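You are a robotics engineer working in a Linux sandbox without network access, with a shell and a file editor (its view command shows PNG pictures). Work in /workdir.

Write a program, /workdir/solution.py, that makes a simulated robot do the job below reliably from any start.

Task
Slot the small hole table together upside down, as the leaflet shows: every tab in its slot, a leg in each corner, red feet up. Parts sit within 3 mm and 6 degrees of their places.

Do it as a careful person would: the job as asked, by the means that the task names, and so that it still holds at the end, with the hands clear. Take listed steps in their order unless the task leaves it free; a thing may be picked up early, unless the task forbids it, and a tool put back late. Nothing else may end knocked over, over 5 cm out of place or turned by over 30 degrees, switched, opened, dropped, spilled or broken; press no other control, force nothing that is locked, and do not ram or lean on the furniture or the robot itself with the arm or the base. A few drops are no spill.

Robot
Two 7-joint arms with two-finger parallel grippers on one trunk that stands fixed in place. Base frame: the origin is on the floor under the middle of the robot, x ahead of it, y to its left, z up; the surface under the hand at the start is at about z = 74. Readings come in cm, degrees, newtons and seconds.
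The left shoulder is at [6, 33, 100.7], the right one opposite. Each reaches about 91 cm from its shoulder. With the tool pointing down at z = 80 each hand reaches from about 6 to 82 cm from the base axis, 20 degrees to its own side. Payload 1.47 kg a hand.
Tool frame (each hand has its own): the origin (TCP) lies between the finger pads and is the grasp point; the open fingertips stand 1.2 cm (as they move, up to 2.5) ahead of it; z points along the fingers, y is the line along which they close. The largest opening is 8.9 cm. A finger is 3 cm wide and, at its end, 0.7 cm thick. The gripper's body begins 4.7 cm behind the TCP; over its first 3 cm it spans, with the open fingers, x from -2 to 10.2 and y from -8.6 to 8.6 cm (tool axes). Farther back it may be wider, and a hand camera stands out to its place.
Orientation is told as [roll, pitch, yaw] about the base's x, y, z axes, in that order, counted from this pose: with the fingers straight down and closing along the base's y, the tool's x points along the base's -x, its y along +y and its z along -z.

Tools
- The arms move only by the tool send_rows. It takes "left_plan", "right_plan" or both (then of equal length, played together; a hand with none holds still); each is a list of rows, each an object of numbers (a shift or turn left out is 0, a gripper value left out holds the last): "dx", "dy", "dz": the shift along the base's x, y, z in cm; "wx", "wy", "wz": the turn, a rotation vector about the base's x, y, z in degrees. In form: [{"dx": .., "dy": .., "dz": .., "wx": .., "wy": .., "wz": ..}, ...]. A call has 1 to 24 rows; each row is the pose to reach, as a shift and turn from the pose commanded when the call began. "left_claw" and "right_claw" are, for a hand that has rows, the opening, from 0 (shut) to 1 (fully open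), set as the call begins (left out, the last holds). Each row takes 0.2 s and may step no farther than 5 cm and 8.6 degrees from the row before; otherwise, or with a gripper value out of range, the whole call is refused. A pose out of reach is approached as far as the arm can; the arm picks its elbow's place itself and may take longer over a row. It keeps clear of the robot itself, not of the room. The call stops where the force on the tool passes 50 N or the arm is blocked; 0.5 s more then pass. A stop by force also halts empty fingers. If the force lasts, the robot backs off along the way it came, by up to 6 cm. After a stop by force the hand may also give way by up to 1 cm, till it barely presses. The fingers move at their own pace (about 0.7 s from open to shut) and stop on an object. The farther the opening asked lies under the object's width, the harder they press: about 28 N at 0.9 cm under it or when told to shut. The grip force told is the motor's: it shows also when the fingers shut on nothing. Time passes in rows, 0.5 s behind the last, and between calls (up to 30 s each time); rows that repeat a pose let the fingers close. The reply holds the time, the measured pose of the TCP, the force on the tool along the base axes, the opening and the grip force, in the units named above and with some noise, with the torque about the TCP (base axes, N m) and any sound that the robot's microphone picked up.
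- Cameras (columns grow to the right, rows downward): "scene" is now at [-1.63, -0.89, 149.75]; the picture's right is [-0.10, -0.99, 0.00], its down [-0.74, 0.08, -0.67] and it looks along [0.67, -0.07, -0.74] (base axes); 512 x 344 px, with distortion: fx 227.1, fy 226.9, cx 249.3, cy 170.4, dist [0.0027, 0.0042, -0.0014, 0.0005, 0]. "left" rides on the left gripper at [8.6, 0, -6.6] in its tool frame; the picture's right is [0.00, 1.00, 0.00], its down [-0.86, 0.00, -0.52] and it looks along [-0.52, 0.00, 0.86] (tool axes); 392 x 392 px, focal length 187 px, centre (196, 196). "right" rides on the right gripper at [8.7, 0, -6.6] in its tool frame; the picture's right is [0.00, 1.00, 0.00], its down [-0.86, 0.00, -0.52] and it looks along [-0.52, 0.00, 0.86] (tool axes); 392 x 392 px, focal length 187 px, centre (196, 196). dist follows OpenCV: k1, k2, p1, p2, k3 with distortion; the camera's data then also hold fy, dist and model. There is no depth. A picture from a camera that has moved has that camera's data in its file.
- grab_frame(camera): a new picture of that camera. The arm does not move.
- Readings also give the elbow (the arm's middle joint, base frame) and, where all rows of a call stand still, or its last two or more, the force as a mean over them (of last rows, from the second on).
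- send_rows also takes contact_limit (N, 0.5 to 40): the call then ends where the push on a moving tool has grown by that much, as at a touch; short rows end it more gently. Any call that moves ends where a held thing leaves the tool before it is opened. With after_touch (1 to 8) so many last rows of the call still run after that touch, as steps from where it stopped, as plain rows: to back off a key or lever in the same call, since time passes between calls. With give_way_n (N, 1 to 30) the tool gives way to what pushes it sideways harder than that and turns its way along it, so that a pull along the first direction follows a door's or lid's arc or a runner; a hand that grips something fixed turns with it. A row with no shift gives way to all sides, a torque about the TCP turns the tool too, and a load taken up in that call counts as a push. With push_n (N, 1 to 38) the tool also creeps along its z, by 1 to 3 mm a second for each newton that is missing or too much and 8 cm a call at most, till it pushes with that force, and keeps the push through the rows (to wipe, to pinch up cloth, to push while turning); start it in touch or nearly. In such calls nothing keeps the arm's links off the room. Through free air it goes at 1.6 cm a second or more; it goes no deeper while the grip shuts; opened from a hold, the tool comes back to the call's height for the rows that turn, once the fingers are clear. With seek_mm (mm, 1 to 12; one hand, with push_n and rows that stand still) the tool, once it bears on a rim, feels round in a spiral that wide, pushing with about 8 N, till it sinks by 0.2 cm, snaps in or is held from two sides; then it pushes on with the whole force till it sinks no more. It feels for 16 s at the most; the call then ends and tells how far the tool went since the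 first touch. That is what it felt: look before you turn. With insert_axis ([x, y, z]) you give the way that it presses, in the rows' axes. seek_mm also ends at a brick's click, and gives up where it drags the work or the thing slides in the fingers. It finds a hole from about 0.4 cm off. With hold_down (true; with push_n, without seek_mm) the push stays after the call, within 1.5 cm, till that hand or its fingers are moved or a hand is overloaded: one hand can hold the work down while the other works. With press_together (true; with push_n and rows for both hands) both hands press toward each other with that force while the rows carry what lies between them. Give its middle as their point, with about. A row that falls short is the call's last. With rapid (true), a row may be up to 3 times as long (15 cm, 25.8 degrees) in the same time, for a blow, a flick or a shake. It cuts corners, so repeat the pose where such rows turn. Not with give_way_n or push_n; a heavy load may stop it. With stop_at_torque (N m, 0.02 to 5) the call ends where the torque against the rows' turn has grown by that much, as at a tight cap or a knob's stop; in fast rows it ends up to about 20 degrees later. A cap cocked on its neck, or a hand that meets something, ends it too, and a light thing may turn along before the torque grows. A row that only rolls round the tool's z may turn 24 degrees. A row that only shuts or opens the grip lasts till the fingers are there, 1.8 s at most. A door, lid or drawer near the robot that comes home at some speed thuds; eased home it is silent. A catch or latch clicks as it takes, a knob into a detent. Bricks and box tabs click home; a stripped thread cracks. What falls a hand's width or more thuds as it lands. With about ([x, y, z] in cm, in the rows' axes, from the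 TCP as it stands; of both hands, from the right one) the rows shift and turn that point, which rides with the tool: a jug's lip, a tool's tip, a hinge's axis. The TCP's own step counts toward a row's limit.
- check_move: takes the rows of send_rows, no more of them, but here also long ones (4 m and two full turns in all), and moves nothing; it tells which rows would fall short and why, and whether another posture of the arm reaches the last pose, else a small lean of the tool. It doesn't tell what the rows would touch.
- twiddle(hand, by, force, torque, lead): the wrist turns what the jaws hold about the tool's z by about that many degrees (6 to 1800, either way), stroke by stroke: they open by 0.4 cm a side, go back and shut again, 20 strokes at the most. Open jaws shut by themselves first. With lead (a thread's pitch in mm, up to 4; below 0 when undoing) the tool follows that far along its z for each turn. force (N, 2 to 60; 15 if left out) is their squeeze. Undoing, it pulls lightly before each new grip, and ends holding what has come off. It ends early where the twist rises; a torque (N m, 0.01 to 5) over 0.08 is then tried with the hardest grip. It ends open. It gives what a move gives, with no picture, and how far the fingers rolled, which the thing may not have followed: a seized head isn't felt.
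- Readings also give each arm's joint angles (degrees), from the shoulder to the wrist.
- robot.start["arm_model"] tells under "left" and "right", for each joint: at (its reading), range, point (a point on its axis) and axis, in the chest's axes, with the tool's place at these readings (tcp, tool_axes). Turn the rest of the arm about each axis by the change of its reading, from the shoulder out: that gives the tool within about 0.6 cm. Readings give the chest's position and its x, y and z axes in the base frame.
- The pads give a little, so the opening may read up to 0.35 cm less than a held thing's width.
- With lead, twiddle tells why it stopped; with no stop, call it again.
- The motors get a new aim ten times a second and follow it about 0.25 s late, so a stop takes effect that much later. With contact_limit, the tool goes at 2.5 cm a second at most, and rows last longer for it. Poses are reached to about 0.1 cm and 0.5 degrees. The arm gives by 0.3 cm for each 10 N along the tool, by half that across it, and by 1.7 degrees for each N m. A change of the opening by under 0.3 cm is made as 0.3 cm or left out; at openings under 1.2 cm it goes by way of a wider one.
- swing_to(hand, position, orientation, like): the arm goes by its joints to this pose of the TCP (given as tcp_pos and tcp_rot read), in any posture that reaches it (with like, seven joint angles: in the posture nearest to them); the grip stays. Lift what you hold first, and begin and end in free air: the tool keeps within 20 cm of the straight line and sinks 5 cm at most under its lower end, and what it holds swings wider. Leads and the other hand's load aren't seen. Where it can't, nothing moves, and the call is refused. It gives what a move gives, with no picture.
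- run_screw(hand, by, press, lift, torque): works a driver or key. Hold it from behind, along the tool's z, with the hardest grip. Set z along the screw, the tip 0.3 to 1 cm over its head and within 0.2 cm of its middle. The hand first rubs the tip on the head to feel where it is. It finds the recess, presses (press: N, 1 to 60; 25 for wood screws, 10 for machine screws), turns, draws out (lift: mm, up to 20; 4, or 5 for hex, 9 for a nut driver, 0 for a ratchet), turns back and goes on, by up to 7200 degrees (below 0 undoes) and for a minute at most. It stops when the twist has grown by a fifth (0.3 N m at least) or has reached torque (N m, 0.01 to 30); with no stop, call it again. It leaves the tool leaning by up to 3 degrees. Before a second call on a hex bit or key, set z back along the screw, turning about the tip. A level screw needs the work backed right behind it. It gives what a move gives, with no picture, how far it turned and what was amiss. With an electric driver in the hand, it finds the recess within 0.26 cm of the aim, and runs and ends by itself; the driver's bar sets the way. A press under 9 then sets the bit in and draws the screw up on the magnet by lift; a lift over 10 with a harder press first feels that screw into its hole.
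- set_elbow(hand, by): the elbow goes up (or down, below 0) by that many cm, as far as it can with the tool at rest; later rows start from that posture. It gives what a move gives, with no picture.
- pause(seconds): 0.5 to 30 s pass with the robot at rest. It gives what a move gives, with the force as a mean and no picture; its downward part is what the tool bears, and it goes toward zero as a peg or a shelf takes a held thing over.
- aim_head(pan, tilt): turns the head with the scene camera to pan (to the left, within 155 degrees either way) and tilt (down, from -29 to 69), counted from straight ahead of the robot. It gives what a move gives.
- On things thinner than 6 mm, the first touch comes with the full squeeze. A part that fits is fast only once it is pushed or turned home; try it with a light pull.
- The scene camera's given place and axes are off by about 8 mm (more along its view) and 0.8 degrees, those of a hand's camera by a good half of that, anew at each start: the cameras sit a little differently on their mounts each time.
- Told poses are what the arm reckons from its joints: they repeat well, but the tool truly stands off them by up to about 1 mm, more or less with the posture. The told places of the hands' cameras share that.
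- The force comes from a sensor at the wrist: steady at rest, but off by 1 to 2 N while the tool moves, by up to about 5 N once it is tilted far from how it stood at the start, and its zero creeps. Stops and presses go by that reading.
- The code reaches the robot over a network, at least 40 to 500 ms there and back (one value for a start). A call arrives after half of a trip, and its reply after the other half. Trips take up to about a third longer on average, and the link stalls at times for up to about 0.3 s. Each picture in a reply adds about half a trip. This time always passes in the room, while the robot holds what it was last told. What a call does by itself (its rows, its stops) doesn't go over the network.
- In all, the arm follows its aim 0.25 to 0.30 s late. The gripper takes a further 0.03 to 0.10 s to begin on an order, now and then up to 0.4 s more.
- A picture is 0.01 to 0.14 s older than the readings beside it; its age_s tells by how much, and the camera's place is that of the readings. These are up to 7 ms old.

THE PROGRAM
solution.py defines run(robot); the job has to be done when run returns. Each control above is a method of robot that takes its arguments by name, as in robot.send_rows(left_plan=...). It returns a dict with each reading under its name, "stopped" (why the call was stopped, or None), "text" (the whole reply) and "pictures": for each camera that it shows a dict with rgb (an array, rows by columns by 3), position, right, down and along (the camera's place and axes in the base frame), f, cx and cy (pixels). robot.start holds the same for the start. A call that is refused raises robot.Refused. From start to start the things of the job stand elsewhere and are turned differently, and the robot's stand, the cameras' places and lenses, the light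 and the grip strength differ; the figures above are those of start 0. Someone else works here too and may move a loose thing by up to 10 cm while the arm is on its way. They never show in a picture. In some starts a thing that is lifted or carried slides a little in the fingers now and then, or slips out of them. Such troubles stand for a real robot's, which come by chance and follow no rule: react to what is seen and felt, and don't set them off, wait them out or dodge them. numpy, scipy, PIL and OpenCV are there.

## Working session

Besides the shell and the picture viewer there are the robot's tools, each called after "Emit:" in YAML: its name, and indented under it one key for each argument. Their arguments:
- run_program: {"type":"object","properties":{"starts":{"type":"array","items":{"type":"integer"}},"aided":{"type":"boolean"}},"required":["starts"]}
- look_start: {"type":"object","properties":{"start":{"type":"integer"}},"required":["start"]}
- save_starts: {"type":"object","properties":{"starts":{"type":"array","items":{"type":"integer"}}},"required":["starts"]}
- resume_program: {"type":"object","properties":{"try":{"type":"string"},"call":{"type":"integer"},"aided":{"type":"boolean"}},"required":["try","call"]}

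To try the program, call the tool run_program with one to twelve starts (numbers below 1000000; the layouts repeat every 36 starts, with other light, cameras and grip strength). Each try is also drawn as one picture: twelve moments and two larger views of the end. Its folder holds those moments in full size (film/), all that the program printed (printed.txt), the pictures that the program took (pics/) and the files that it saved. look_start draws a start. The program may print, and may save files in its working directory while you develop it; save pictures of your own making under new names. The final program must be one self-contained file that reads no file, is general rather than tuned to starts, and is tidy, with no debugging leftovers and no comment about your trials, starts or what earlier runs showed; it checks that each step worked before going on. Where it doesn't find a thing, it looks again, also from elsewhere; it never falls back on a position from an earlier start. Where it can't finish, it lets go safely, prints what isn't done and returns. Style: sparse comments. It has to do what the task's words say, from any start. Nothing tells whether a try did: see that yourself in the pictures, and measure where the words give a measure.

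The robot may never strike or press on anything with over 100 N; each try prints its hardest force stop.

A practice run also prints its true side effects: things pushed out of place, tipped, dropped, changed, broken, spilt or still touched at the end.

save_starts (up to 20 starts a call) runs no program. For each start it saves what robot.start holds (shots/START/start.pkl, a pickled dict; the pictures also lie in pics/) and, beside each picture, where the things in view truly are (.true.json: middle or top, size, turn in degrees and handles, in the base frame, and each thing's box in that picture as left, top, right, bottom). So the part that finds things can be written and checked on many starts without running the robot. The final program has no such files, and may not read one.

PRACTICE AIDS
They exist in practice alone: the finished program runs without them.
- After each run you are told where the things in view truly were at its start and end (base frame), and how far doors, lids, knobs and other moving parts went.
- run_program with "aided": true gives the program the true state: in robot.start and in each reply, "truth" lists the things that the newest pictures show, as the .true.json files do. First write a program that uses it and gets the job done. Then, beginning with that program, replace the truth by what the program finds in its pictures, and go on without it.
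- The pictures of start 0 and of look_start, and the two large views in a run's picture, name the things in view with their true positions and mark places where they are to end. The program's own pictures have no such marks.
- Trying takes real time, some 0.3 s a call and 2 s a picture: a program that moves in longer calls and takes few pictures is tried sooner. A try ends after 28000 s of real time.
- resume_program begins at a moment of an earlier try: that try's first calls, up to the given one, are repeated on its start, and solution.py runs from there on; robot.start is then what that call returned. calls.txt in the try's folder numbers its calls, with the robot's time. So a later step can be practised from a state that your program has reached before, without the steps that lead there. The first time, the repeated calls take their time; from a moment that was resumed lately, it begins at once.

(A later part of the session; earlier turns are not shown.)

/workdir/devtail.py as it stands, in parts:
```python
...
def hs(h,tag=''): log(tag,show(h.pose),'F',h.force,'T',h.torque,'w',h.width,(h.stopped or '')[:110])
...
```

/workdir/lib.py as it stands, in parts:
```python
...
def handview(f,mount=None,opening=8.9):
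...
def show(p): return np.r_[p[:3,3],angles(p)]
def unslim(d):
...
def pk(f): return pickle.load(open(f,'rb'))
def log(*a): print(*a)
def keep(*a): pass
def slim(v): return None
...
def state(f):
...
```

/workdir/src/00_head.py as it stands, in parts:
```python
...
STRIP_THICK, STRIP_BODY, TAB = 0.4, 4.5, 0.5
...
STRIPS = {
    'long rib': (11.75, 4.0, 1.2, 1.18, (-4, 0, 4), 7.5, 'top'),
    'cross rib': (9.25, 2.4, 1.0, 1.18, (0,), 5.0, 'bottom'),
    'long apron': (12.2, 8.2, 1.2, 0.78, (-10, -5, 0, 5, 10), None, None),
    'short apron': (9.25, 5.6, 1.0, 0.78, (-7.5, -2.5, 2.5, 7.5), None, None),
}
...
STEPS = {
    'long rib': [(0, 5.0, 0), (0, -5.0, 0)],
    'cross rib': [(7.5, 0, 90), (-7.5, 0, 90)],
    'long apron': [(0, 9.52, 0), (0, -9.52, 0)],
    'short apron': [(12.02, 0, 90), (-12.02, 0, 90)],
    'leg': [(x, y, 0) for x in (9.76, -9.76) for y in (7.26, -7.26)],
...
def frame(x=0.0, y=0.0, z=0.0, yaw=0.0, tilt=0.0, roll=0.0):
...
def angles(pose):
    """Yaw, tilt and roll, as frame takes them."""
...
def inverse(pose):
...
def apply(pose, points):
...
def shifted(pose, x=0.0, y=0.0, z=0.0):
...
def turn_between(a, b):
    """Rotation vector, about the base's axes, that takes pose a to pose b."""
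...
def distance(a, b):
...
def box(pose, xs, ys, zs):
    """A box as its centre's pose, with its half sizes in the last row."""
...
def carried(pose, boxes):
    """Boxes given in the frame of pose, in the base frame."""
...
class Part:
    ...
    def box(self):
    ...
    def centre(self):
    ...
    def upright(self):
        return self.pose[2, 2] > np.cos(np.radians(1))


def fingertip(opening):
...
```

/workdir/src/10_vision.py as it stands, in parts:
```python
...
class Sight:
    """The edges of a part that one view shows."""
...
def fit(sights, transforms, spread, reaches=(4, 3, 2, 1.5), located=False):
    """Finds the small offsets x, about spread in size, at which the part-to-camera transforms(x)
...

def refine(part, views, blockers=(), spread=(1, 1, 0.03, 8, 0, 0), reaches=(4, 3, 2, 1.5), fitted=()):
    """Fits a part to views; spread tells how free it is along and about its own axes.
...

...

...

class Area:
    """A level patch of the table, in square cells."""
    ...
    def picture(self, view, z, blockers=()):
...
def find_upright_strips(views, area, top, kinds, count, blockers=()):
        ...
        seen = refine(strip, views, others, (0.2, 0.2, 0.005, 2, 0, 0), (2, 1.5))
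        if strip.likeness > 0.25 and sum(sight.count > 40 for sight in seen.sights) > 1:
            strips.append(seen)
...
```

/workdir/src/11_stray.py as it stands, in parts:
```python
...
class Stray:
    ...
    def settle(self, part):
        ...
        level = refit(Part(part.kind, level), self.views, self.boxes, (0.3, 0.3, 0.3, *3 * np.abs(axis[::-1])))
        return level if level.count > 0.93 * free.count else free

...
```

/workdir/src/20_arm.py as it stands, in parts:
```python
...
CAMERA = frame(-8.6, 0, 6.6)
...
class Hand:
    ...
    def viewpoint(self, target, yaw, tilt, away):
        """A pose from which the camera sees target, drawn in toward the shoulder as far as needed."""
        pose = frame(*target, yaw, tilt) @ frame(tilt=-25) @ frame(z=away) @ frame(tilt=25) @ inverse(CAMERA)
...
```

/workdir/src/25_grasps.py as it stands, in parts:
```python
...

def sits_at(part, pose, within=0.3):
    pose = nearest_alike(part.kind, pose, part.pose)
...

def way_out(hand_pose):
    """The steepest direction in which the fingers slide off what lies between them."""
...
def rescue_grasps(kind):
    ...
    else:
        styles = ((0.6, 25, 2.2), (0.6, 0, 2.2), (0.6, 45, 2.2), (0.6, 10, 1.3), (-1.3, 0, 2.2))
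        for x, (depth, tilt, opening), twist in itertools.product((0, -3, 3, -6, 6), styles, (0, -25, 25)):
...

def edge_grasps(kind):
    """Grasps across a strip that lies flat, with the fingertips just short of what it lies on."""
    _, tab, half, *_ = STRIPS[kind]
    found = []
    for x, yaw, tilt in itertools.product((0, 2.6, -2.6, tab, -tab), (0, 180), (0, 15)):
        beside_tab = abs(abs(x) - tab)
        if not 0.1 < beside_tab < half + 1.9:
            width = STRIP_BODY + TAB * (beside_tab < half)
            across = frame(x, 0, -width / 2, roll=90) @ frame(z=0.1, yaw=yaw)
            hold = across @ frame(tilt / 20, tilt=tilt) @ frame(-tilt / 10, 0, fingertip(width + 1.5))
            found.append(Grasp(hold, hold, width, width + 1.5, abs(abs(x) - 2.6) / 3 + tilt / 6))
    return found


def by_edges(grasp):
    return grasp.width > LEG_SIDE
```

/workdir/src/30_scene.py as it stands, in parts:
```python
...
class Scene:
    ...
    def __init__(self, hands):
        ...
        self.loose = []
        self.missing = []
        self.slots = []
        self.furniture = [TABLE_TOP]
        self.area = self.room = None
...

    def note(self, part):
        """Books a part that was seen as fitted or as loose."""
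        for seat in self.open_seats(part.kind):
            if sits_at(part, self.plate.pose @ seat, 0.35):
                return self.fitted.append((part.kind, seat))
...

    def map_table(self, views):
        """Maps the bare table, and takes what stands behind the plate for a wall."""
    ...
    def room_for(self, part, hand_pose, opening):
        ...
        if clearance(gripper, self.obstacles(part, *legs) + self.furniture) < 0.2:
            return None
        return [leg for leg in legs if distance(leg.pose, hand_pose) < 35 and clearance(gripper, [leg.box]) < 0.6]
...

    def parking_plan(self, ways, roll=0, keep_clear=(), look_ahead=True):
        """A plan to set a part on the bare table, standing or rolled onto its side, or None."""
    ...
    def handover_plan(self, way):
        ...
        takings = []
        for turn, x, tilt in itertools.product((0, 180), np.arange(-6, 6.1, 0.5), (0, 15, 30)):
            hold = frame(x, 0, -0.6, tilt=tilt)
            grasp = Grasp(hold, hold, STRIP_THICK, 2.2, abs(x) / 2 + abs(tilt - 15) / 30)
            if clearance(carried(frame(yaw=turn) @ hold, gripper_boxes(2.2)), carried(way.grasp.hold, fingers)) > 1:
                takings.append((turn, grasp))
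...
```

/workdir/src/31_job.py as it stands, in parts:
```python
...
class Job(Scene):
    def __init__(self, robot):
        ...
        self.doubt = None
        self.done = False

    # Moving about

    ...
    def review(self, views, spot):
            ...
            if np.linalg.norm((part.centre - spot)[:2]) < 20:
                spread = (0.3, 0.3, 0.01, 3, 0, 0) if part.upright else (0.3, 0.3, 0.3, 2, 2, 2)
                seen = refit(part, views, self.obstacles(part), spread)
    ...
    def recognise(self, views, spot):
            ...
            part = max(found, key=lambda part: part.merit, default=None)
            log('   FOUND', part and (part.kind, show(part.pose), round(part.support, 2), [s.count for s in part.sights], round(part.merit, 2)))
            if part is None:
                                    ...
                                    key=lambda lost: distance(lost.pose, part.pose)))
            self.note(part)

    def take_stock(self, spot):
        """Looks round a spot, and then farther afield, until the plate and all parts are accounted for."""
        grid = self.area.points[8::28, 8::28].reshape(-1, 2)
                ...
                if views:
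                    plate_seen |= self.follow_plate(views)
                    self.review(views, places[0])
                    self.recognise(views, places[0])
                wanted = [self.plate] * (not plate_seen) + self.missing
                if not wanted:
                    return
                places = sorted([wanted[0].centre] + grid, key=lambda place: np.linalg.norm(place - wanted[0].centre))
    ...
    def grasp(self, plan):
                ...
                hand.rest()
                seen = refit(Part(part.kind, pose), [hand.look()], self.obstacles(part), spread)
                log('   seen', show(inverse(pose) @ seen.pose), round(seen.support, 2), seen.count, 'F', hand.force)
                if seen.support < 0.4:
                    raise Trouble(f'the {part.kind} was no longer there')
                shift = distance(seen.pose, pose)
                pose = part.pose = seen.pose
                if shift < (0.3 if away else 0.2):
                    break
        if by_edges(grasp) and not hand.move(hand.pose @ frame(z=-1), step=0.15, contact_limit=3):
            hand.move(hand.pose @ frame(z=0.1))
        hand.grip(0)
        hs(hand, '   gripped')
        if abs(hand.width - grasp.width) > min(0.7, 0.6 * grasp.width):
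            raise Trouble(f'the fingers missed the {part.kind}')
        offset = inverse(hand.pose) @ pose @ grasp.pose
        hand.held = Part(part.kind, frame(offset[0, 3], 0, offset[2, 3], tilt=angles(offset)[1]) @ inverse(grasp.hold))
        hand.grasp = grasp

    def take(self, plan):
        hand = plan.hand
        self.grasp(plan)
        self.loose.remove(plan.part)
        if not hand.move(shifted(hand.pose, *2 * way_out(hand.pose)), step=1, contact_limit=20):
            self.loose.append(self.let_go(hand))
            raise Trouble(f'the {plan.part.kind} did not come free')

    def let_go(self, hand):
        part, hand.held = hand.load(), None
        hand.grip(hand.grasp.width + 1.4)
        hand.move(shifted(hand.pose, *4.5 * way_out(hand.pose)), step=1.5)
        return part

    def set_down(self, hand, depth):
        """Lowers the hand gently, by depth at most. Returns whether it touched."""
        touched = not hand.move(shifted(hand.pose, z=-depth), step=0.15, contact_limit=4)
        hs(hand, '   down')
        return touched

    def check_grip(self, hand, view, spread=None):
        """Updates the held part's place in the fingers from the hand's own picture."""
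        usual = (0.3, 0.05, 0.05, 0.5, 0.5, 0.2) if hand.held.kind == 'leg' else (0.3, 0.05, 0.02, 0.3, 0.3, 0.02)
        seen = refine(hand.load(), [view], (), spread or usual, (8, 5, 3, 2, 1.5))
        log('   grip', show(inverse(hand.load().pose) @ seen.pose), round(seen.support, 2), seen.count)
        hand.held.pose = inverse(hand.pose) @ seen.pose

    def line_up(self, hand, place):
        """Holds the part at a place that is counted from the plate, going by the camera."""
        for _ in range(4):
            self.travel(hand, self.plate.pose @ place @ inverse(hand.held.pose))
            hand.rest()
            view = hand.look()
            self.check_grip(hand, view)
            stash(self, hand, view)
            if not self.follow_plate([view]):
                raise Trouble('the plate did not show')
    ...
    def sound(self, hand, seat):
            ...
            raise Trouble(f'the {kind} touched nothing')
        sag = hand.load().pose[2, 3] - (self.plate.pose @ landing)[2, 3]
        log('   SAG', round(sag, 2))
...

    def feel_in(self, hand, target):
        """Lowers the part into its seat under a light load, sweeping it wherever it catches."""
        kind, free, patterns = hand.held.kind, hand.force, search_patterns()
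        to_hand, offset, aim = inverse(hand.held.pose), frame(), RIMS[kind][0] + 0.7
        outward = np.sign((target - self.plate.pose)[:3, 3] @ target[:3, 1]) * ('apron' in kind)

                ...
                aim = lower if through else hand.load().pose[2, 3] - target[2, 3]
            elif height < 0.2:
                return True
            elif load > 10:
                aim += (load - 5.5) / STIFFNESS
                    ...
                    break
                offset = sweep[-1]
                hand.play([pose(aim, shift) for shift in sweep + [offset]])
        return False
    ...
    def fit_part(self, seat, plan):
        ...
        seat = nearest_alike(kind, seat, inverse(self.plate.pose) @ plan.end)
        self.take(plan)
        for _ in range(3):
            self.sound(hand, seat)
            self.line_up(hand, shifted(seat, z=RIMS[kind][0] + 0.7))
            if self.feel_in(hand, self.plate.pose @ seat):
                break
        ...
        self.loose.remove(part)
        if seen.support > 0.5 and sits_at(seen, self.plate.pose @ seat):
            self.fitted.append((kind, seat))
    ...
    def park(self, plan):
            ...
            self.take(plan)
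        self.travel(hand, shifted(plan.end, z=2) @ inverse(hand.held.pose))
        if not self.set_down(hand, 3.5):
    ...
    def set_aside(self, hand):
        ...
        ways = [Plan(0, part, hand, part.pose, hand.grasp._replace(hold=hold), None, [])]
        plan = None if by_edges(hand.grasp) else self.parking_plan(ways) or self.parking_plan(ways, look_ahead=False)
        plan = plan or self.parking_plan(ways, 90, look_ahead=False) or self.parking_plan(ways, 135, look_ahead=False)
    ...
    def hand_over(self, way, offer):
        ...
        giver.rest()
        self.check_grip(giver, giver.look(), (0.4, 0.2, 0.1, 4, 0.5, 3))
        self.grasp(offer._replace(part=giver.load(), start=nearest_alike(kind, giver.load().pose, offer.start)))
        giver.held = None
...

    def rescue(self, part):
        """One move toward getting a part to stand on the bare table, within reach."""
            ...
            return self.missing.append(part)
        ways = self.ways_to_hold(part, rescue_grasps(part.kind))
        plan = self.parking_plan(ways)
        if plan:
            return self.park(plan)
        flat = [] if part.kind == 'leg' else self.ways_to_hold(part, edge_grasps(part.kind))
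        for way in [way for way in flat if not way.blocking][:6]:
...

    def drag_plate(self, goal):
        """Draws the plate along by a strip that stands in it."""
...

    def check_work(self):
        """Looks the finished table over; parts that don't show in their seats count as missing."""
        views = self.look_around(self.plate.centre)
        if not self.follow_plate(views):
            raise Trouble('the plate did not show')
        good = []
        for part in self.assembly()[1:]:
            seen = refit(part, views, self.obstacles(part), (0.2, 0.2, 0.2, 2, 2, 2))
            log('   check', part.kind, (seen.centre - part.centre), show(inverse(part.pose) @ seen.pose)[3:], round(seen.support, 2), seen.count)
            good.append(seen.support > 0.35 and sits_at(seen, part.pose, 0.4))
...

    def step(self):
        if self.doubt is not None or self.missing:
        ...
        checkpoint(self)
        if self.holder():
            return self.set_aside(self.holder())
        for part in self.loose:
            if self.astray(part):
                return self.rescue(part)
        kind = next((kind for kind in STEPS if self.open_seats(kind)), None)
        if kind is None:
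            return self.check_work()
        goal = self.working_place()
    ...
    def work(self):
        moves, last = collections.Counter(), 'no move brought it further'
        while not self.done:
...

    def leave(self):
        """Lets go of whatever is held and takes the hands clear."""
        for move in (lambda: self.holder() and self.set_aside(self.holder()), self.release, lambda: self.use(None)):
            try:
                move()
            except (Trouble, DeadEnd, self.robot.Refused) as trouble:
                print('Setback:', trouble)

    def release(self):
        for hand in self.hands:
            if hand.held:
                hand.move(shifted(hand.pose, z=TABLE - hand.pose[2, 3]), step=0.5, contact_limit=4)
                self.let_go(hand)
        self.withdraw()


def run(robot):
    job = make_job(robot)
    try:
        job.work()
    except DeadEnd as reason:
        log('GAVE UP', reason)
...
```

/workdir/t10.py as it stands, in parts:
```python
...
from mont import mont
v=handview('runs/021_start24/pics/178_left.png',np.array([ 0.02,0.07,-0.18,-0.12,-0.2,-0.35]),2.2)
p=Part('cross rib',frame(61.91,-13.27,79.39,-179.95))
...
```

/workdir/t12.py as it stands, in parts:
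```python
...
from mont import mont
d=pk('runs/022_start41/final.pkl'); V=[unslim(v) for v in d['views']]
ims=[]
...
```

View /workdir/v/a.png

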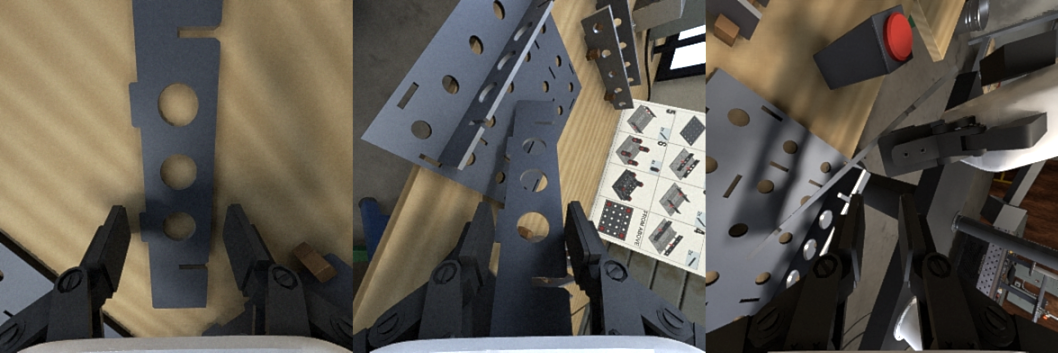

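```bash
cd /workdir && cat > p1.py <<'E'
def sub(f,*pairs):
    s=open('/workdir/src/'+f).read()
    for a,b in zip(pairs[::2],pairs[1::2]):
        if isinstance(a,tuple):
            i=s.index(a[0]); j=s.index(a[1],i+1); s=s[:i]+b+s[j:]
        else:
            assert s.count(a)==1,(s.count(a),a); s=s.replace(a,b)
    open('/workdir/src/'+f,'w').write(s)
E
python3 - <<'E'
from p1 import sub
sub('10_vision.py',
('def refine(','class Area'),'''def refine(part, views, blockers=(), spread=(1, 1, 0.03, 8, 0, 0), reaches=(4, 3, 2, 1.5), fitted=(), starts=()):
    """Fits a part to views; spread tells how free it is along and about its own axes. fitted lists
    the parts that ride on it, as kind and pose, and starts further offsets to begin from."""
    places = [frame()] + [place for _, place in fitted]
    group = [part] + [Part(kind, part.pose @ place) for kind, place in fitted]
    boxes = [member.box for member in group]
    sights = [Sight(view, member, list(blockers) + boxes[:i] + boxes[i + 1:])
              for view in views for i, member in enumerate(group)]
    best = None
    for start in (frame(), *starts):
        to_cameras = [inverse(view.pose) @ part.pose @ start for view in views]
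        x, support, count = fit(sights, lambda x: [to_camera @ frame(*x) @ place for to_camera in to_cameras
                                                   for place in places], spread, reaches)
        if best is None or count > 1.1 * best.count:
            best = Part(part.kind, part.pose @ start @ frame(*x))
            best.support, best.count, best.sights = support, count, sights
            best.counts = [sight.count for sight in sights]
    return best


def refit(part, views, blockers, spread):
    """Fits a part from several starts, since neighbouring edges are easily taken for each other."""
    starts = [frame(y=0.35), frame(y=-0.35)]
    if part.kind == 'leg':
        starts += [frame(0.35), frame(-0.35)]
    elif spread[5]:
        starts += [frame(z=-STRIP_BODY, roll=roll) @ frame(z=STRIP_BODY) for roll in (8, -8)]
    return refine(part, views, blockers, spread, starts=starts)


''',
"sum(sight.count > 40 for sight in seen.sights) > 1","sum(count > 40 for count in seen.counts) > 1")
sub('11_stray.py',"return level if level.count > 0.93 * free.count else free","return level if level.support > free.support - 0.04 else free")
sub('00_head.py',"        return self.pose[2, 2] > np.cos(np.radians(1))","        return self.pose[2, 2] > 0.98 and abs(self.pose[2, 0]) < 0.02")
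sub('20_arm.py',
('        """A pose from which the camera','        return None'),'''        """A pose from which the camera sees target, moved toward or away from the shoulder as far as needed."""
        pose = frame(*target, yaw, tilt) @ frame(tilt=-25) @ frame(z=away) @ frame(tilt=25) @ inverse(CAMERA)
        inward = (self.shoulder - pose[:3, 3])[:2]
        for step in sorted(range(-14, 40), key=abs):
            moved = shifted(pose, *step * inward / np.linalg.norm(inward))
            if self.reserve(moved) > 2:
                return moved
''')
sub('25_grasps.py',
('def sits_at','def way_out'),'''def misfit(part, seat):
    """How far the part's lower edge lies from its place in a seat, and by what angle the part is turned."""
    seat = nearest_alike(part.kind, seat, part.pose)
    half_x, _, half_z = part.box[3, :3]
    ends = [(x, 0, -2 * half_z) for x in (half_x / 2, -half_x / 2)]
    return (np.linalg.norm(apply(part.pose, ends) - apply(seat, ends), axis=1).max(),
            np.linalg.norm(turn_between(seat, part.pose)))


def sits_in(part, seat, lean=20):
    shift, angle = misfit(part, seat)
    return shift < 0.35 and angle < (6 if part.kind == 'leg' else lean)


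''',
"(0.6, 10, 1.3), (-1.3, 0, 2.2))","(0.6, 10, 1.3), (-1.3, 0, 2.2))",
('def edge_grasps','def by_edges'),'''def edge_grasps(kind):
    """Grasps across a strip that lies flat, with the fingertips just short of it."""
    _, tab, half, *_ = STRIPS[kind]
    found = []
    for (x, tilt), yaw in itertools.product(((0, 0), (0, 15), (2.6, 0), (-2.6, 0), (tab, 0), (-tab, 0)), (0, 180)):
        beside_tab = abs(abs(x) - tab)
        if abs(x) < 6 and not 0.1 < beside_tab < half + 1.9:
            width = STRIP_BODY + TAB * (beside_tab < half)
            across = frame(x, 0, -width / 2, roll=90) @ frame(z=0.5, yaw=yaw)
            hold = across @ frame(tilt / 20, tilt=tilt) @ frame(-tilt / 10, 0, fingertip(width + 1.5))
            found.append(Grasp(hold, hold, width, width + 1.5, x ** 2 / 6 + tilt / 5))
    return found


def straightening_grasps():
    holds = [frame(x, 0, 1, tilt=tilt) for x in (0, -2, 2) for tilt in (25, 45, 10)]
    return [Grasp(hold, hold, STRIP_THICK, 3.2, index / 10) for index, hold in enumerate(holds)]


''')
sub('30_scene.py',
"        self.missing = []\n","        self.missing = []\n        self.crooked = []\n",
"if sits_at(part, self.plate.pose @ seat, 0.35):","if sits_in(part, self.plate.pose @ seat):",
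"carried(way.grasp.hold, fingers)) > 1:","carried(way.grasp.hold, fingers)) > 1.3:",
"np.arange(-6, 6.1, 0.5)","np.arange(-7, 7.1, 0.5)")
sub('31_job.py',
"        self.done = False\n","        self.done = False\n        self.chance = np.random.default_rng(0)\n",
"[s.count for s in part.sights]","part.counts",
"spread = (0.3, 0.3, 0.01, 3, 0, 0) if part.upright else (0.3, 0.3, 0.3, 2, 2, 2)","spread = (0.3, 0.3, 0.03, 3, 0, 3 * (part.kind != 'leg')) if part.upright else (0.3, 0.3, 0.3, 2, 2, 2)",
"    def take_stock(self, spot):",'''    def look_over(self, views):
        """Checks the fitted parts: those that lean count as crooked, those out of their seats as missing."""
        self.crooked, kept = [], []
        for entry, part in zip(self.fitted, self.assembly()[1:]):
            seen = refit(part, views, self.obstacles(part), (0.2, 0.2, 0.2, 2, 2, 2))
            log('   check', part.kind, np.round(misfit(seen, part.pose), 2), round(seen.support, 2), seen.count)
            if sum(len(sight.edges) for sight in seen.sights) > 100:
                if seen.support < 0.35 or not sits_in(seen, part.pose):
                    self.missing.append(part)
                    continue
                if not sits_in(seen, part.pose, 2.5):
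                    self.crooked.append(entry)
            kept.append(entry)
        self.fitted = kept

    def take_stock(self, spot):''',
'''                    plate_seen |= self.follow_plate(views)
                    self.review(views, places[0])
                    self.recognise(views, places[0])
''','''                    plate_seen |= self.follow_plate(views)
                    self.review(views, places[0])
                    if plate_seen and np.linalg.norm((places[0] - self.plate.centre)[:2]) < 16:
                        self.look_over(views)
                    self.recognise(views, places[0])
''',
('                seen = refit(Part(part.kind, pose), [hand.look()]','    def take(self'),'''                seen = refit(Part(part.kind, pose), [hand.look()], self.obstacles(part), spread)
                log('   seen', show(inverse(pose) @ seen.pose), round(seen.support, 2), seen.count, 'F', hand.force)
                if seen.support < 0.4:
                    raise Trouble(f'the {part.kind} was no longer there')
                shift = distance(seen.pose, pose)
                pose = part.pose = seen.pose
                if shift < (0.3 if away else 0.2):
                    break
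        if by_edges(grasp) and not hand.move(hand.pose @ frame(z=-1.4), step=0.15, contact_limit=3):
            hand.move(hand.pose @ frame(z=0.1))
        free = hand.force
        hand.grip(0)
        for _ in range(2):
            sideways = (hand.force - free) @ hand.pose[:3, 1]
            hs(hand, '   gripped %.1f' % sideways)
            if abs(sideways) > 3 and not by_edges(grasp):
                hand.move(hand.pose @ frame(y=np.sign(sideways) * 0.2), opening=grasp.width + 1)
                hand.grip(0)
        if abs(hand.width - grasp.width) > min(0.7, 0.6 * grasp.width):
            raise Trouble(f'the fingers missed the {part.kind}')
        offset = inverse(hand.pose) @ pose @ grasp.pose
        hand.held = Part(part.kind, frame(offset[0, 3], 0, offset[2, 3], tilt=angles(offset)[1]) @ inverse(grasp.hold))
        hand.grasp = grasp

''',
('    def let_go','    def line_up'),'''    def let_go(self, hand):
        """Opens a little first, so that a strip that sways stays upright, and draws off."""
        part, hand.held = hand.load(), None
        if hand.grasp.width == STRIP_THICK:
            hand.grip(0.8)
        hand.grip(hand.grasp.width + 1.4)
        hand.move(shifted(hand.pose, *4.5 * way_out(hand.pose)), step=1.5)
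        return part

    def set_down(self, hand, depth, force=4):
        """Lowers the hand gently, by depth at most. Returns whether it touched."""
        touched = not hand.move(shifted(hand.pose, z=-depth), step=0.15, contact_limit=force)
        hs(hand, '   down')
        return touched

    def check_grip(self, hand, view):
        """Updates the held part's place in the fingers from the hand's own picture."""
        spread, reaches = (0.2, 0.05, 0.02, 0.3, 0.3, 0.02), (4, 3, 2, 1.5)
        if hand.held.kind == 'leg':
            spread, reaches = (0.3, 0.05, 0.05, 0.5, 0.5, 0.2), (8, 5, 3, 2, 1.5)
        elif by_edges(hand.grasp):
            spread, reaches = (0.4, 0.2, 0.1, 4, 0.5, 3), (8, 5, 3, 2, 1.5)
        seen = refine(hand.load(), [view], (), spread, reaches)
        log('   grip', show(inverse(hand.load().pose) @ seen.pose), round(seen.support, 2), seen.count)
        hand.held.pose = inverse(hand.pose) @ seen.pose
        return seen.support

''',
('        sag = hand.load()','    def feel_in'),'''        level = (self.plate.pose @ landing)[2, 3]
        if kind != 'leg' and abs(hand.load().pose[2, 3] - level) > 0.2:
            # A firmer push turns a strip that hangs askew until it rests on both sides.
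            self.set_down(hand, 1.5, 11)
        log('   SAG', round(hand.load().pose[2, 3] - level, 2))
        hand.held.pose = inverse(hand.pose) @ shifted(hand.load().pose, z=level - hand.load().pose[2, 3])
        hand.move(shifted(hand.pose, z=0.7))

''',
"to_hand, offset, aim = inverse(hand.held.pose), frame(), RIMS[kind][0] + 0.7","to_hand, offset, aim, home = inverse(hand.held.pose), frame(), RIMS[kind][0] + 0.7, 0.2",
'''            elif height < 0.2:
                return True
''','''            elif height < home:
                return height > -0.3
''',
'''                offset = sweep[-1]
''','''                offset, home = sweep[-1], min(home, height - 0.3) if offset[2, 2] > 2 else home
''',
"        if seen.support > 0.5 and sits_at(seen, self.plate.pose @ seat):","        if seen.support > 0.5 and sits_in(seen, self.plate.pose @ seat, 4):",
'''            self.sound(hand, seat)
            self.line_up(hand, shifted(seat, z=RIMS[kind][0] + 0.7))
''','''            if kind == 'leg' or not legs_in:
                self.sound(hand, seat)
            self.line_up(hand, shifted(seat, *seat[:2, 3] * 0.04 * (legs_in and kind != 'leg'), RIMS[kind][0] + 0.7))
''',
'''        self.take(plan)
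        for _ in range(3):
            if kind''','''        legs_in = len(self.open_seats('leg')) < len(STEPS['leg'])
        self.take(plan)
        for _ in range(3):
            if kind''',
('        self.travel(hand, shifted(plan.end, z=2)','        plan = None if by_edges'),'''        self.travel(hand, shifted(plan.end, z=3) @ inverse(hand.held.pose))
        if not self.set_down(hand, 4.5, 4 if kind == 'leg' else 10):
            self.room[np.linalg.norm(self.area.points - hand.load().centre[:2], axis=2) < 4] = 0
            raise Trouble(f'the {kind} touched nothing')
        part = Part(kind, plan.end)
        (self.loose if part.upright else self.missing).append(part)
        self.let_go(hand)

    def set_aside(self, hand):
        """Sets down the part that a hand holds."""
        part = hand.load()
        ways = [Plan(0, part, hand, part.pose, hand.grasp, None, [])]
''',
"        self.check_grip(giver, giver.look(), (0.4, 0.2, 0.1, 4, 0.5, 3))\n",'''        if self.check_grip(giver, giver.look()) < 0.45:
            raise Trouble(f'the {kind} swung round in the fingers')
''',
"        ways = self.ways_to_hold(part, rescue_grasps(part.kind))\n",'''        ways = self.ways_to_hold(part, self.varied(rescue_grasps(part.kind)))
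''',
"self.ways_to_hold(part, edge_grasps(part.kind))","self.ways_to_hold(part, self.varied(edge_grasps(part.kind)))",
"    def rescue(self, part):",'''    def varied(self, grasps):
        """Grasps in an order that changes more, the longer the work has been stuck."""
        spread = max(0, self.moves[len(self.fitted)] - 3) / 2
        return [grasp._replace(cost=grasp.cost + spread * self.chance.random()) for grasp in grasps]

    def rescue(self, part):''',
"    def drag_plate(self, goal):",'''    def straighten(self, kind, seat):
        """Closes the fingers on a strip that leans in its slots."""
        ways = self.ways_to_hold(Part(kind, self.plate.pose @ seat), straightening_grasps())
        log('STRAIGHTEN', kind, len(ways))
        if not ways:
            raise Trouble(f'a {kind} leaned where no hand could get at it')
        hand, grasp = ways[0].hand, ways[0].grasp
        if ways[0].blocking:
            return self.clear_away(ways[0].blocking[0])
        place = inverse(self.plate.pose) @ ways[0].start @ grasp.pose
        self.use(hand)
        self.travel(hand, shifted(self.plate.pose @ place, z=5), grasp.opening)
        hand.rest()
        if not self.follow_plate([hand.look()]):
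            raise Trouble('the plate did not show')
        self.travel(hand, self.plate.pose @ place)
        for opening in (0, 0.8, 1.8):
            hand.grip(opening)
        hand.move(shifted(hand.pose, z=4), step=1.5)
        self.doubt = self.plate.centre

    def drag_plate(self, goal):''',
('    def check_work','    def step'),'''    def check_work(self):
        views = self.look_around(self.plate.centre)
        if not self.follow_plate(views):
            raise Trouble('the plate did not show')
        self.look_over(views)
        keep('final', dict(views=[slim(v) for v in views], plate=self.plate.pose))
        self.done = not (self.missing or self.crooked)

''',
'''        for part in self.loose:
            if self.astray(part):
                return self.rescue(part)
''','''        for part in self.loose:
            if self.astray(part):
                return self.rescue(part)
        if self.crooked:
            return self.straighten(*self.crooked.pop())
''',
('        moves, last = ','            try:'),'''        last = 'no move brought it further'
        while not self.done:
            self.moves[len(self.fitted)] += 1
            if self.moves[len(self.fitted)] > PATIENCE:
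                raise DeadEnd(last)
''',
"        self.done = False\n","        self.done = False\n        self.moves = collections.Counter()\n",
('    def leave','def run'),'''    def leave(self):
        """Sets down whatever is held and takes the hands clear."""
        for move in (self.withdraw, self.unload, self.unload_on_plate, self.withdraw, lambda: self.use(None)):
            try:
                move()
            except (Trouble, DeadEnd, self.robot.Refused) as trouble:
                print('Setback:', trouble)

    def unload(self):
        if self.holder():
            self.set_aside(self.holder())

    def unload_on_plate(self):
        hand = self.holder()
        if hand:
            self.travel(hand, shifted(hand.pose, *self.plate.centre + (0, 0, 20) - hand.load().centre))
            if self.set_down(hand, 21):
                self.let_go(hand)


''')
sub('31_job.py',
'''                offset, home = sweep[-1], min(home, height - 0.3) if offset[2, 2] > 2 else home
''','''                if height < 0.8 and not caught:
                    home, caught = min(home, height - 0.3), True
                offset = sweep[-1]
''',
"to_hand, offset, aim, home = inverse(hand.held.pose), frame(), RIMS[kind][0] + 0.7, 0.2","to_hand, offset, aim = inverse(hand.held.pose), frame(), RIMS[kind][0] + 0.7\n        home, caught = 0.2, False",
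'''        if self.holder():
            return self.set_aside(self.holder())
        for part''','''        if self.holder():
            return self.unload()
        for part''',
'''            self.note(part)
''','''            self.note(part)
            self.crooked += [(kind, seat) for kind, seat in self.fitted[-1:] if kind == part.kind
                             and sits_in(part, self.plate.pose @ seat) and not sits_in(part, self.plate.pose @ seat, 2.5)]
''')
# fold the lean test into note()
sub('31_job.py',('            self.crooked += [(kind, seat) for','    def look_over'),'\n',
('        self.crooked, kept = [], []','    def take_stock'),'''        self.crooked = []
        for part in self.assembly()[1:]:
            seen = refit(part, views, self.obstacles(part), (0.2, 0.2, 0.2, 2, 2, 2))
            log('   check', part.kind, np.round(misfit(seen, part.pose), 2), round(seen.support, 2), seen.count)
            if sum(len(sight.edges) for sight in seen.sights) > 100:
                self.fitted = [entry for entry in self.fitted if distance(self.plate.pose @ entry[1], part.pose) > 1]
                if seen.support < 0.35 or not self.seat(seen):
                    self.missing.append(part)

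''',
"            self.note(part)\n","            if not self.seat(part):\n                self.loose.append(part)\n",
('        if seen.support > 0.5 and sits_in','    def park'),'''        if seen.support < 0.5 or not sits_in(seen, self.plate.pose @ seat, 4):
            self.missing.append(part)
        else:
            self.fitted.append((kind, seat))

''')
sub('30_scene.py',('    def note','    def map_table'),'''    def seat(self, part):
        """Books a part that was seen as fitted, if it sits in an open seat."""
        for seat in self.open_seats(part.kind):
            if sits_in(part, self.plate.pose @ seat):
                self.fitted.append((part.kind, seat))
                if not sits_in(part, self.plate.pose @ seat, 2.5):
                    self.crooked.append((part.kind, seat))
                return True
        return False

''')
E
./build.sh devtail.py; cat > t13.py <<'E'
from lib import *
v=handview('runs/021_start24/pics/178_left.png',np.array([ 0.02,0.07,-0.18,-0.12,-0.2,-0.35]),2.2)
s=refit(Part('cross rib',frame(61.91,-13.27,79.39,-179.95)),[v],(),(0.4,0.4,0.01,3,0,0)); print(show(s.pose),s.support,s.count)
J=state('runs/022_start41/state0933.pkl'); d=pk('runs/022_start41/final.pkl'); J.plate.pose=d['plate']
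J.look_over([unslim(v) for v in d['views']]); print(len(J.fitted),[k for k,_ in J.crooked],J.missing)
for p in J.assembly()[5:9]: print(p.kind,len(J.ways_to_hold(p,straightening_grasps())))
J=state('runs/022_start62/state0412.pkl'); p=J.loose[-1]; w=J.ways_to_hold(p,edge_grasps(p.kind)); print(p.kind,len(w),[bool(J.handover_plan(x)) for x in w])
J=state('runs/022_start40/state0362.pkl'); h=J.holder(); p=h.load(); g=edge_grasps(p.kind)[0]; t=time.time(); pl=J.parking_plan([Plan(0,p,h,p.pose,g,None,[])],90,look_ahead=False); print(pl and show(pl.end),time.time()-t)
E
python3 t13.py
```

```text
1875 solution.py
[  61.73  -13.63   79.39 -180.     -0.      0.  ] 0.7738095238095238 65
   check long rib [0.07 0.22] 0.81 537
   check long rib [0.06 0.1 ] 0.78 534
   check cross rib [0.04 0.12] 0.83 381
   check cross rib [0.02 0.1 ] 0.85 389
   check long apron [0.21 6.65] 0.52 249
   check long apron [0.07 0.19] 0.75 450
   check short apron [0.05 0.34] 0.74 204
   check short apron [0.07 0.21] 0.9 245
   check leg [0.09 1.12] 0.73 128
   check leg [0.14 0.69] 0.66 84
   check leg [0.09 0.54] 0.77 169
   check leg [0.05 1.07] 0.69 136
12 ['long apron'] []
long apron 15
long apron 12
short apron 0
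short apron 0
long apron 8 [True, True, True, True, True, True, True, True]
None 0.46335816383361816
```

```bash
cd /workdir && ls && wc -l src/*.py && cat src/00_head.py && cat build.sh
```

```text
__pycache__
build.sh
dev2.py
devlib.py
devtail.py
e1.py
e2.py
e3.py
e4.py
e5.py
exp1.py
lg.sh
lib.py
mont.py
p1.py
pics
runs
shots
solution.py
src
src_v3
start0
t1.py
t10.py
t11.py
t12.py
t13.py
t2.py
t3.py
t4.py
t5.py
t6.py
t7.py
t8.py
t9.py
tab.py
up.py
v
vt.py
  257 src/00_head.py
  341 src/10_vision.py
  146 src/11_stray.py
  136 src/20_arm.py
   93 src/25_grasps.py
  223 src/30_scene.py
  640 src/31_job.py
 1836 total
"""Slots the small hole table together upside down: ribs, aprons, then legs.

Lengths are in cm, angles in degrees. Poses are 4x4 matrices in the base frame.
A hand's frame has z toward the wrist and x away from its camera; a part's
frame lies in the middle of its top, with z up and x along its length.
"""
import collections
import itertools

import cv2
import numpy as np
from scipy import fft
from scipy.ndimage import map_coordinates
from scipy.optimize import linear_sum_assignment
from scipy.spatial.transform import Rotation

TABLE = 74.0
PLATE_HALF = (12.8, 10.3)
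PLATE_THICK = 0.6
PLATE_TOP = TABLE + PLATE_THICK
STRIP_THICK, STRIP_BODY, TAB = 0.4, 4.5, 0.5
RACK_TOP = 5.4
LEG_SIDE, LEG_BODY, FOOT_RADIUS, FOOT = 4.0, 10.4, 1.6, 0.6

# Half length, tab middle and half length, hole radius and middles, notch middle and edge.
STRIPS = {
    'long rib': (11.75, 4.0, 1.2, 1.18, (-4, 0, 4), 7.5, 'top'),
    'cross rib': (9.25, 2.4, 1.0, 1.18, (0,), 5.0, 'bottom'),
    'long apron': (12.2, 8.2, 1.2, 0.78, (-10, -5, 0, 5, 10), None, None),
    'short apron': (9.25, 5.6, 1.0, 0.78, (-7.5, -2.5, 2.5, 7.5), None, None),
}

# The leaflet's steps in order: each part's places on the plate as x, y, yaw.
STEPS = {
    'long rib': [(0, 5.0, 0), (0, -5.0, 0)],
    'cross rib': [(7.5, 0, 90), (-7.5, 0, 90)],
    'long apron': [(0, 9.52, 0), (0, -9.52, 0)],
    'short apron': [(12.02, 0, 90), (-12.02, 0, 90)],
    'leg': [(x, y, 0) for x in (9.76, -9.76) for y in (7.26, -7.26)],
}


# ---------------------------------------------------------------- geometry

def frame(x=0.0, y=0.0, z=0.0, yaw=0.0, tilt=0.0, roll=0.0):
    (ca, cb, cc), (sa, sb, sc) = (f(np.radians([yaw, tilt, roll])) for f in (np.cos, np.sin))
    return np.array([[ca * cb, ca * sb * sc - sa * cc, ca * sb * cc + sa * sc, x],
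                     [sa * cb, sa * sb * sc + ca * cc, sa * sb * cc - ca * sc, y],
                     [-sb, cb * sc, cb * cc, z],
                     [0, 0, 0, 1]])


def angles(pose):
    """Yaw, tilt and roll, as frame takes them."""
    return np.degrees([np.arctan2(pose[1, 0], pose[0, 0]), -np.arcsin(np.clip(pose[2, 0], -1, 1)),
                       np.arctan2(pose[2, 1], pose[2, 2])])


def heading(pose):
    return angles(pose)[0]


def wrap(angle, period=360):
    return (angle + period / 2) % period - period / 2


def inverse(pose):
    out = np.eye(4)
    out[:3, :3] = pose[:3, :3].T
    out[:3, 3] = -pose[:3, 3] @ pose[:3, :3]
    return out


def apply(pose, points):
    return np.asarray(points, float) @ pose[:3, :3].T + pose[:3, 3]


def shifted(pose, x=0.0, y=0.0, z=0.0):
    return frame(x, y, z) @ pose


def turn_between(a, b):
    """Rotation vector, about the base's axes, that takes pose a to pose b."""
    return Rotation.from_matrix(b[:3, :3] @ a[:3, :3].T).as_rotvec(degrees=True)


def distance(a, b):
    return np.linalg.norm(a[:3, 3] - b[:3, 3])


def box(pose, xs, ys, zs):
    """A box as its centre's pose, with its half sizes in the last row."""
    low, high = np.sort([xs, ys, zs]).T
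    out = pose @ frame(*(low + high) / 2)
    out[3, :3] = (high - low) / 2
    return out


def grown(b, margin):
    out = b.copy()
    out[3, :3] += margin
    return out


def carried(pose, boxes):
    """Boxes given in the frame of pose, in the base frame."""
    out = np.array(boxes, float)
    out[:, :3] = pose[:3, :3] @ out[:, :3]
    out[:, :3, 3] += pose[:3, 3]
    return out


def clearance(first, second):
    """Least gap between two sets of boxes, by separating axes; below 0 where they overlap."""
    if not len(first) or not len(second):
        return np.inf
    a, b = (np.array(side, float) for side in (first, second))
    # Pairs whose upright bounding boxes lie far apart need no closer look.
    extent_a, extent_b = ((np.abs(side[:, :3, :3]) @ side[:, 3, :3, None])[..., 0] for side in (a, b))
    rough = (np.abs(a[:, None, :3, 3] - b[:, :3, 3]) - extent_a[:, None] - extent_b).max(2)
    i, j = np.nonzero(rough <= max(3, rough.min()))
    a, b = a[i], b[j]
    sides_a, sides_b = (side[:, :3, :3].transpose(0, 2, 1) for side in (a, b))
    crossed = np.cross(sides_a[:, :, None], sides_b[:, None]).reshape(-1, 9, 3)
    axes = np.concatenate([sides_a, sides_b, crossed], 1)
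    length = np.linalg.norm(axes, axis=2)
    gaps = np.abs(axes @ (a - b)[:, :3, 3:])
    for side in (a, b):
        gaps -= np.abs(axes @ side[:, :3, :3]) @ side[:, 3, :3, None]
    return np.where(length > 1e-3, gaps[..., 0] / np.maximum(length, 1e-3), -np.inf).max(1).min()


def hidden(eye, points, boxes):
    """Which points have a box between them and the eye."""
    out = np.zeros(len(points), bool)
    for b in boxes:
        start = (eye - b[:3, 3]) @ b[:3, :3]
        ray = (points - eye) @ b[:3, :3] + 1e-9
        near, far = (-b[3, :3] - start) / ray, (b[3, :3] - start) / ray
        enter, leave = np.minimum(near, far).max(1), np.maximum(near, far).min(1)
        out |= (enter < leave) & (enter < 0.995) & (enter > 0)
    return out


# ---------------------------------------------------------------- shapes

def line(a, b, spacing=0.6):
    """Samples along a flat outline that has its material on the left: x, y and direction."""
    a, b = np.array(a, float), np.array(b, float)
    length = np.linalg.norm(b - a)
    count = max(1, round(length / spacing) - 1)
    share = np.arange(1, count + 1)[:, None] / (count + 1)
    return np.c_[a + share * (b - a), np.tile((b - a) / length, (count, 1))]


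def path(*corners):
    return np.vstack([line(a, b) for a, b in zip(corners, corners[1:])])


def rectangle(x, y, half_x, half_y, hole=False):
    corners = [(x + i * half_x, y + j * half_y) for i, j in ((-1, -1), (1, -1), (1, 1), (-1, 1), (-1, -1))]
    return path(*corners[::-1 if hole else 1])


def circle(x, y, radius, hole=False, count=12):
    angle = np.arange(count) * 2 * np.pi / count
    sense = -1 if hole else 1
    return np.c_[x + radius * np.cos(angle), y + radius * np.sin(angle),
                 -sense * np.sin(angle), sense * np.cos(angle)]


def extrude(outline, face, depth, shown=(1, 0, 1)):
    """Edge samples of an outline on a face: point, direction, the normals of face and wall, the
    wall's depth, and whether the edge shows when the eye sees the face, the wall, or both."""
    count = len(outline)
    flat = np.zeros((count, 1))
    along = np.c_[outline[:, 2:], flat] @ face[:3, :3].T
    normal = np.tile(face[:3, 2], (count, 1))
    return np.c_[apply(face, np.c_[outline[:, :2], flat]), along, normal, np.cross(along, normal),
                 flat + depth, flat, flat + shown]


def plate_edges():
    cuts = [circle(x, y, 0.78, True) for x in (-10, -5, 0, 5, 10) for y in (-7.5, -2.5, 2.5, 7.5)]
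    for kind, (_, tab, half, *_) in STRIPS.items():
        for (x, y, yaw), side in itertools.product(STEPS[kind], (-tab, tab)):
            cuts.append(rectangle(x, side, 0.23, half, True) if yaw else rectangle(side, y, half, 0.23, True))
    return extrude(np.vstack(cuts + [rectangle(0, 0, *PLATE_HALF)]), frame(), PLATE_THICK)


def strip_edges(kind):
    end, tab, half, radius, holes, notch, edge = STRIPS[kind]
    low, middle, gap = -STRIP_BODY, -STRIP_BODY / 2, 0.25
    top, bottom = [(end, 0), (0, 0)], [(0, low), (tab - half, low), (tab - half, low - TAB),
                                       (tab + half, low - TAB), (tab + half, low), (end, low)]
    if edge == 'top':
        top[1:1] = [(notch + gap, 0), (notch + gap, middle), (notch - gap, middle), (notch - gap, 0)]
    if edge == 'bottom':
        bottom[-1:-1] = [(notch - gap, low), (notch - gap, middle), (notch + gap, middle), (notch + gap, low)]
    right = path(*bottom, *top)
    outline = np.vstack([right, right * [-1, 1, 1, -1]])
    cuts = np.vstack([circle(x, middle, radius, True) for x in holes])
    faces = [frame(yaw=yaw) @ frame(y=-STRIP_THICK / 2, roll=90) for yaw in (0, 180)]
    ends = np.vstack([line((x, -np.sign(x) * 0.2), (x, np.sign(x) * 0.2), 0.1) for x in (end, -end)])
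    return np.vstack([extrude(ends, frame(), 0)] + [extrude(cuts, face, STRIP_THICK) for face in faces]
                     + [extrude(outline, face, STRIP_THICK, (1, 1, 1)) for face in faces])


def leg_edges():
    half, contour = LEG_SIDE / 2 - 0.085, (1, 1, 0)
    side = path((-half, -LEG_BODY), (half, -LEG_BODY), (half, 0), (-half, 0))
    faces = [frame(yaw=yaw) @ frame(y=-half, z=-FOOT, roll=90) for yaw in (0, 90, 180, 270)]
    foot = circle(0, 0, FOOT_RADIUS, count=20)
    return np.vstack([extrude(foot, frame(z=-0.1), 0, (1, 0, 0)), extrude(foot, frame(z=-FOOT), 0, (0, 1, 1))]
                     + [extrude(side, face, LEG_SIDE, contour) for face in faces])


EDGES = {'plate': plate_edges(), 'leg': leg_edges(), **{kind: strip_edges(kind) for kind in STRIPS}}


class Part:
    def __init__(self, kind, pose):
        self.kind, self.pose = kind, pose

    @property
    def box(self):
        if self.kind == 'plate':
            (x, y), depth = PLATE_HALF, PLATE_THICK
        elif self.kind == 'leg':
            x, y, depth = LEG_SIDE / 2, LEG_SIDE / 2, LEG_BODY + FOOT
        else:
            x, y, depth = STRIPS[self.kind][0], STRIP_THICK / 2, STRIP_BODY + TAB
        return box(self.pose, (-x, x), (-y, y), (-depth, 0))

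    @property
    def centre(self):
        return self.box[:3, 3]

    @property
    def upright(self):
        return self.pose[2, 2] > 0.98 and abs(self.pose[2, 0]) < 0.02


def fingertip(opening):
    return np.interp(opening, (0, 4.3, 7.3, 8.9), (2.44, 2.2, 1.75, 1.23))


def gripper_boxes(opening):
    half, tip, here = opening / 2, -fingertip(opening), frame()
    wide = 6 + 0.3 * opening
    camera = box(here, (-10.2, -3.8), (-4.5, 4.5), (4.7, 9))
    boxes = [camera, box(here, (-2.2, 2.2), (-wide, wide), (4.7, 9)), box(here, (-3.8, 0), (-6, 6), (5.2, 9)),
             box(here, (-4.5, 4.5), (-6.5, 6.5), (8, 30))]
    for side, (thick, start, end) in itertools.product((-1, 1), ((1.2, 0, 4), (1.8, 4, 5.3), (2.6, 5.3, 7.2))):
        boxes.append(box(here, (-1.5, 1.5), (side * half, side * (half + thick)), (tip + start, tip + end)))
    return np.array(boxes)

#!/bin/bash
# usage: build.sh [tail files]
cd /workdir; cat src/[0-3]*.py "$@" > solution.py; python3 -m py_compile solution.py && wc -l solution.py
```

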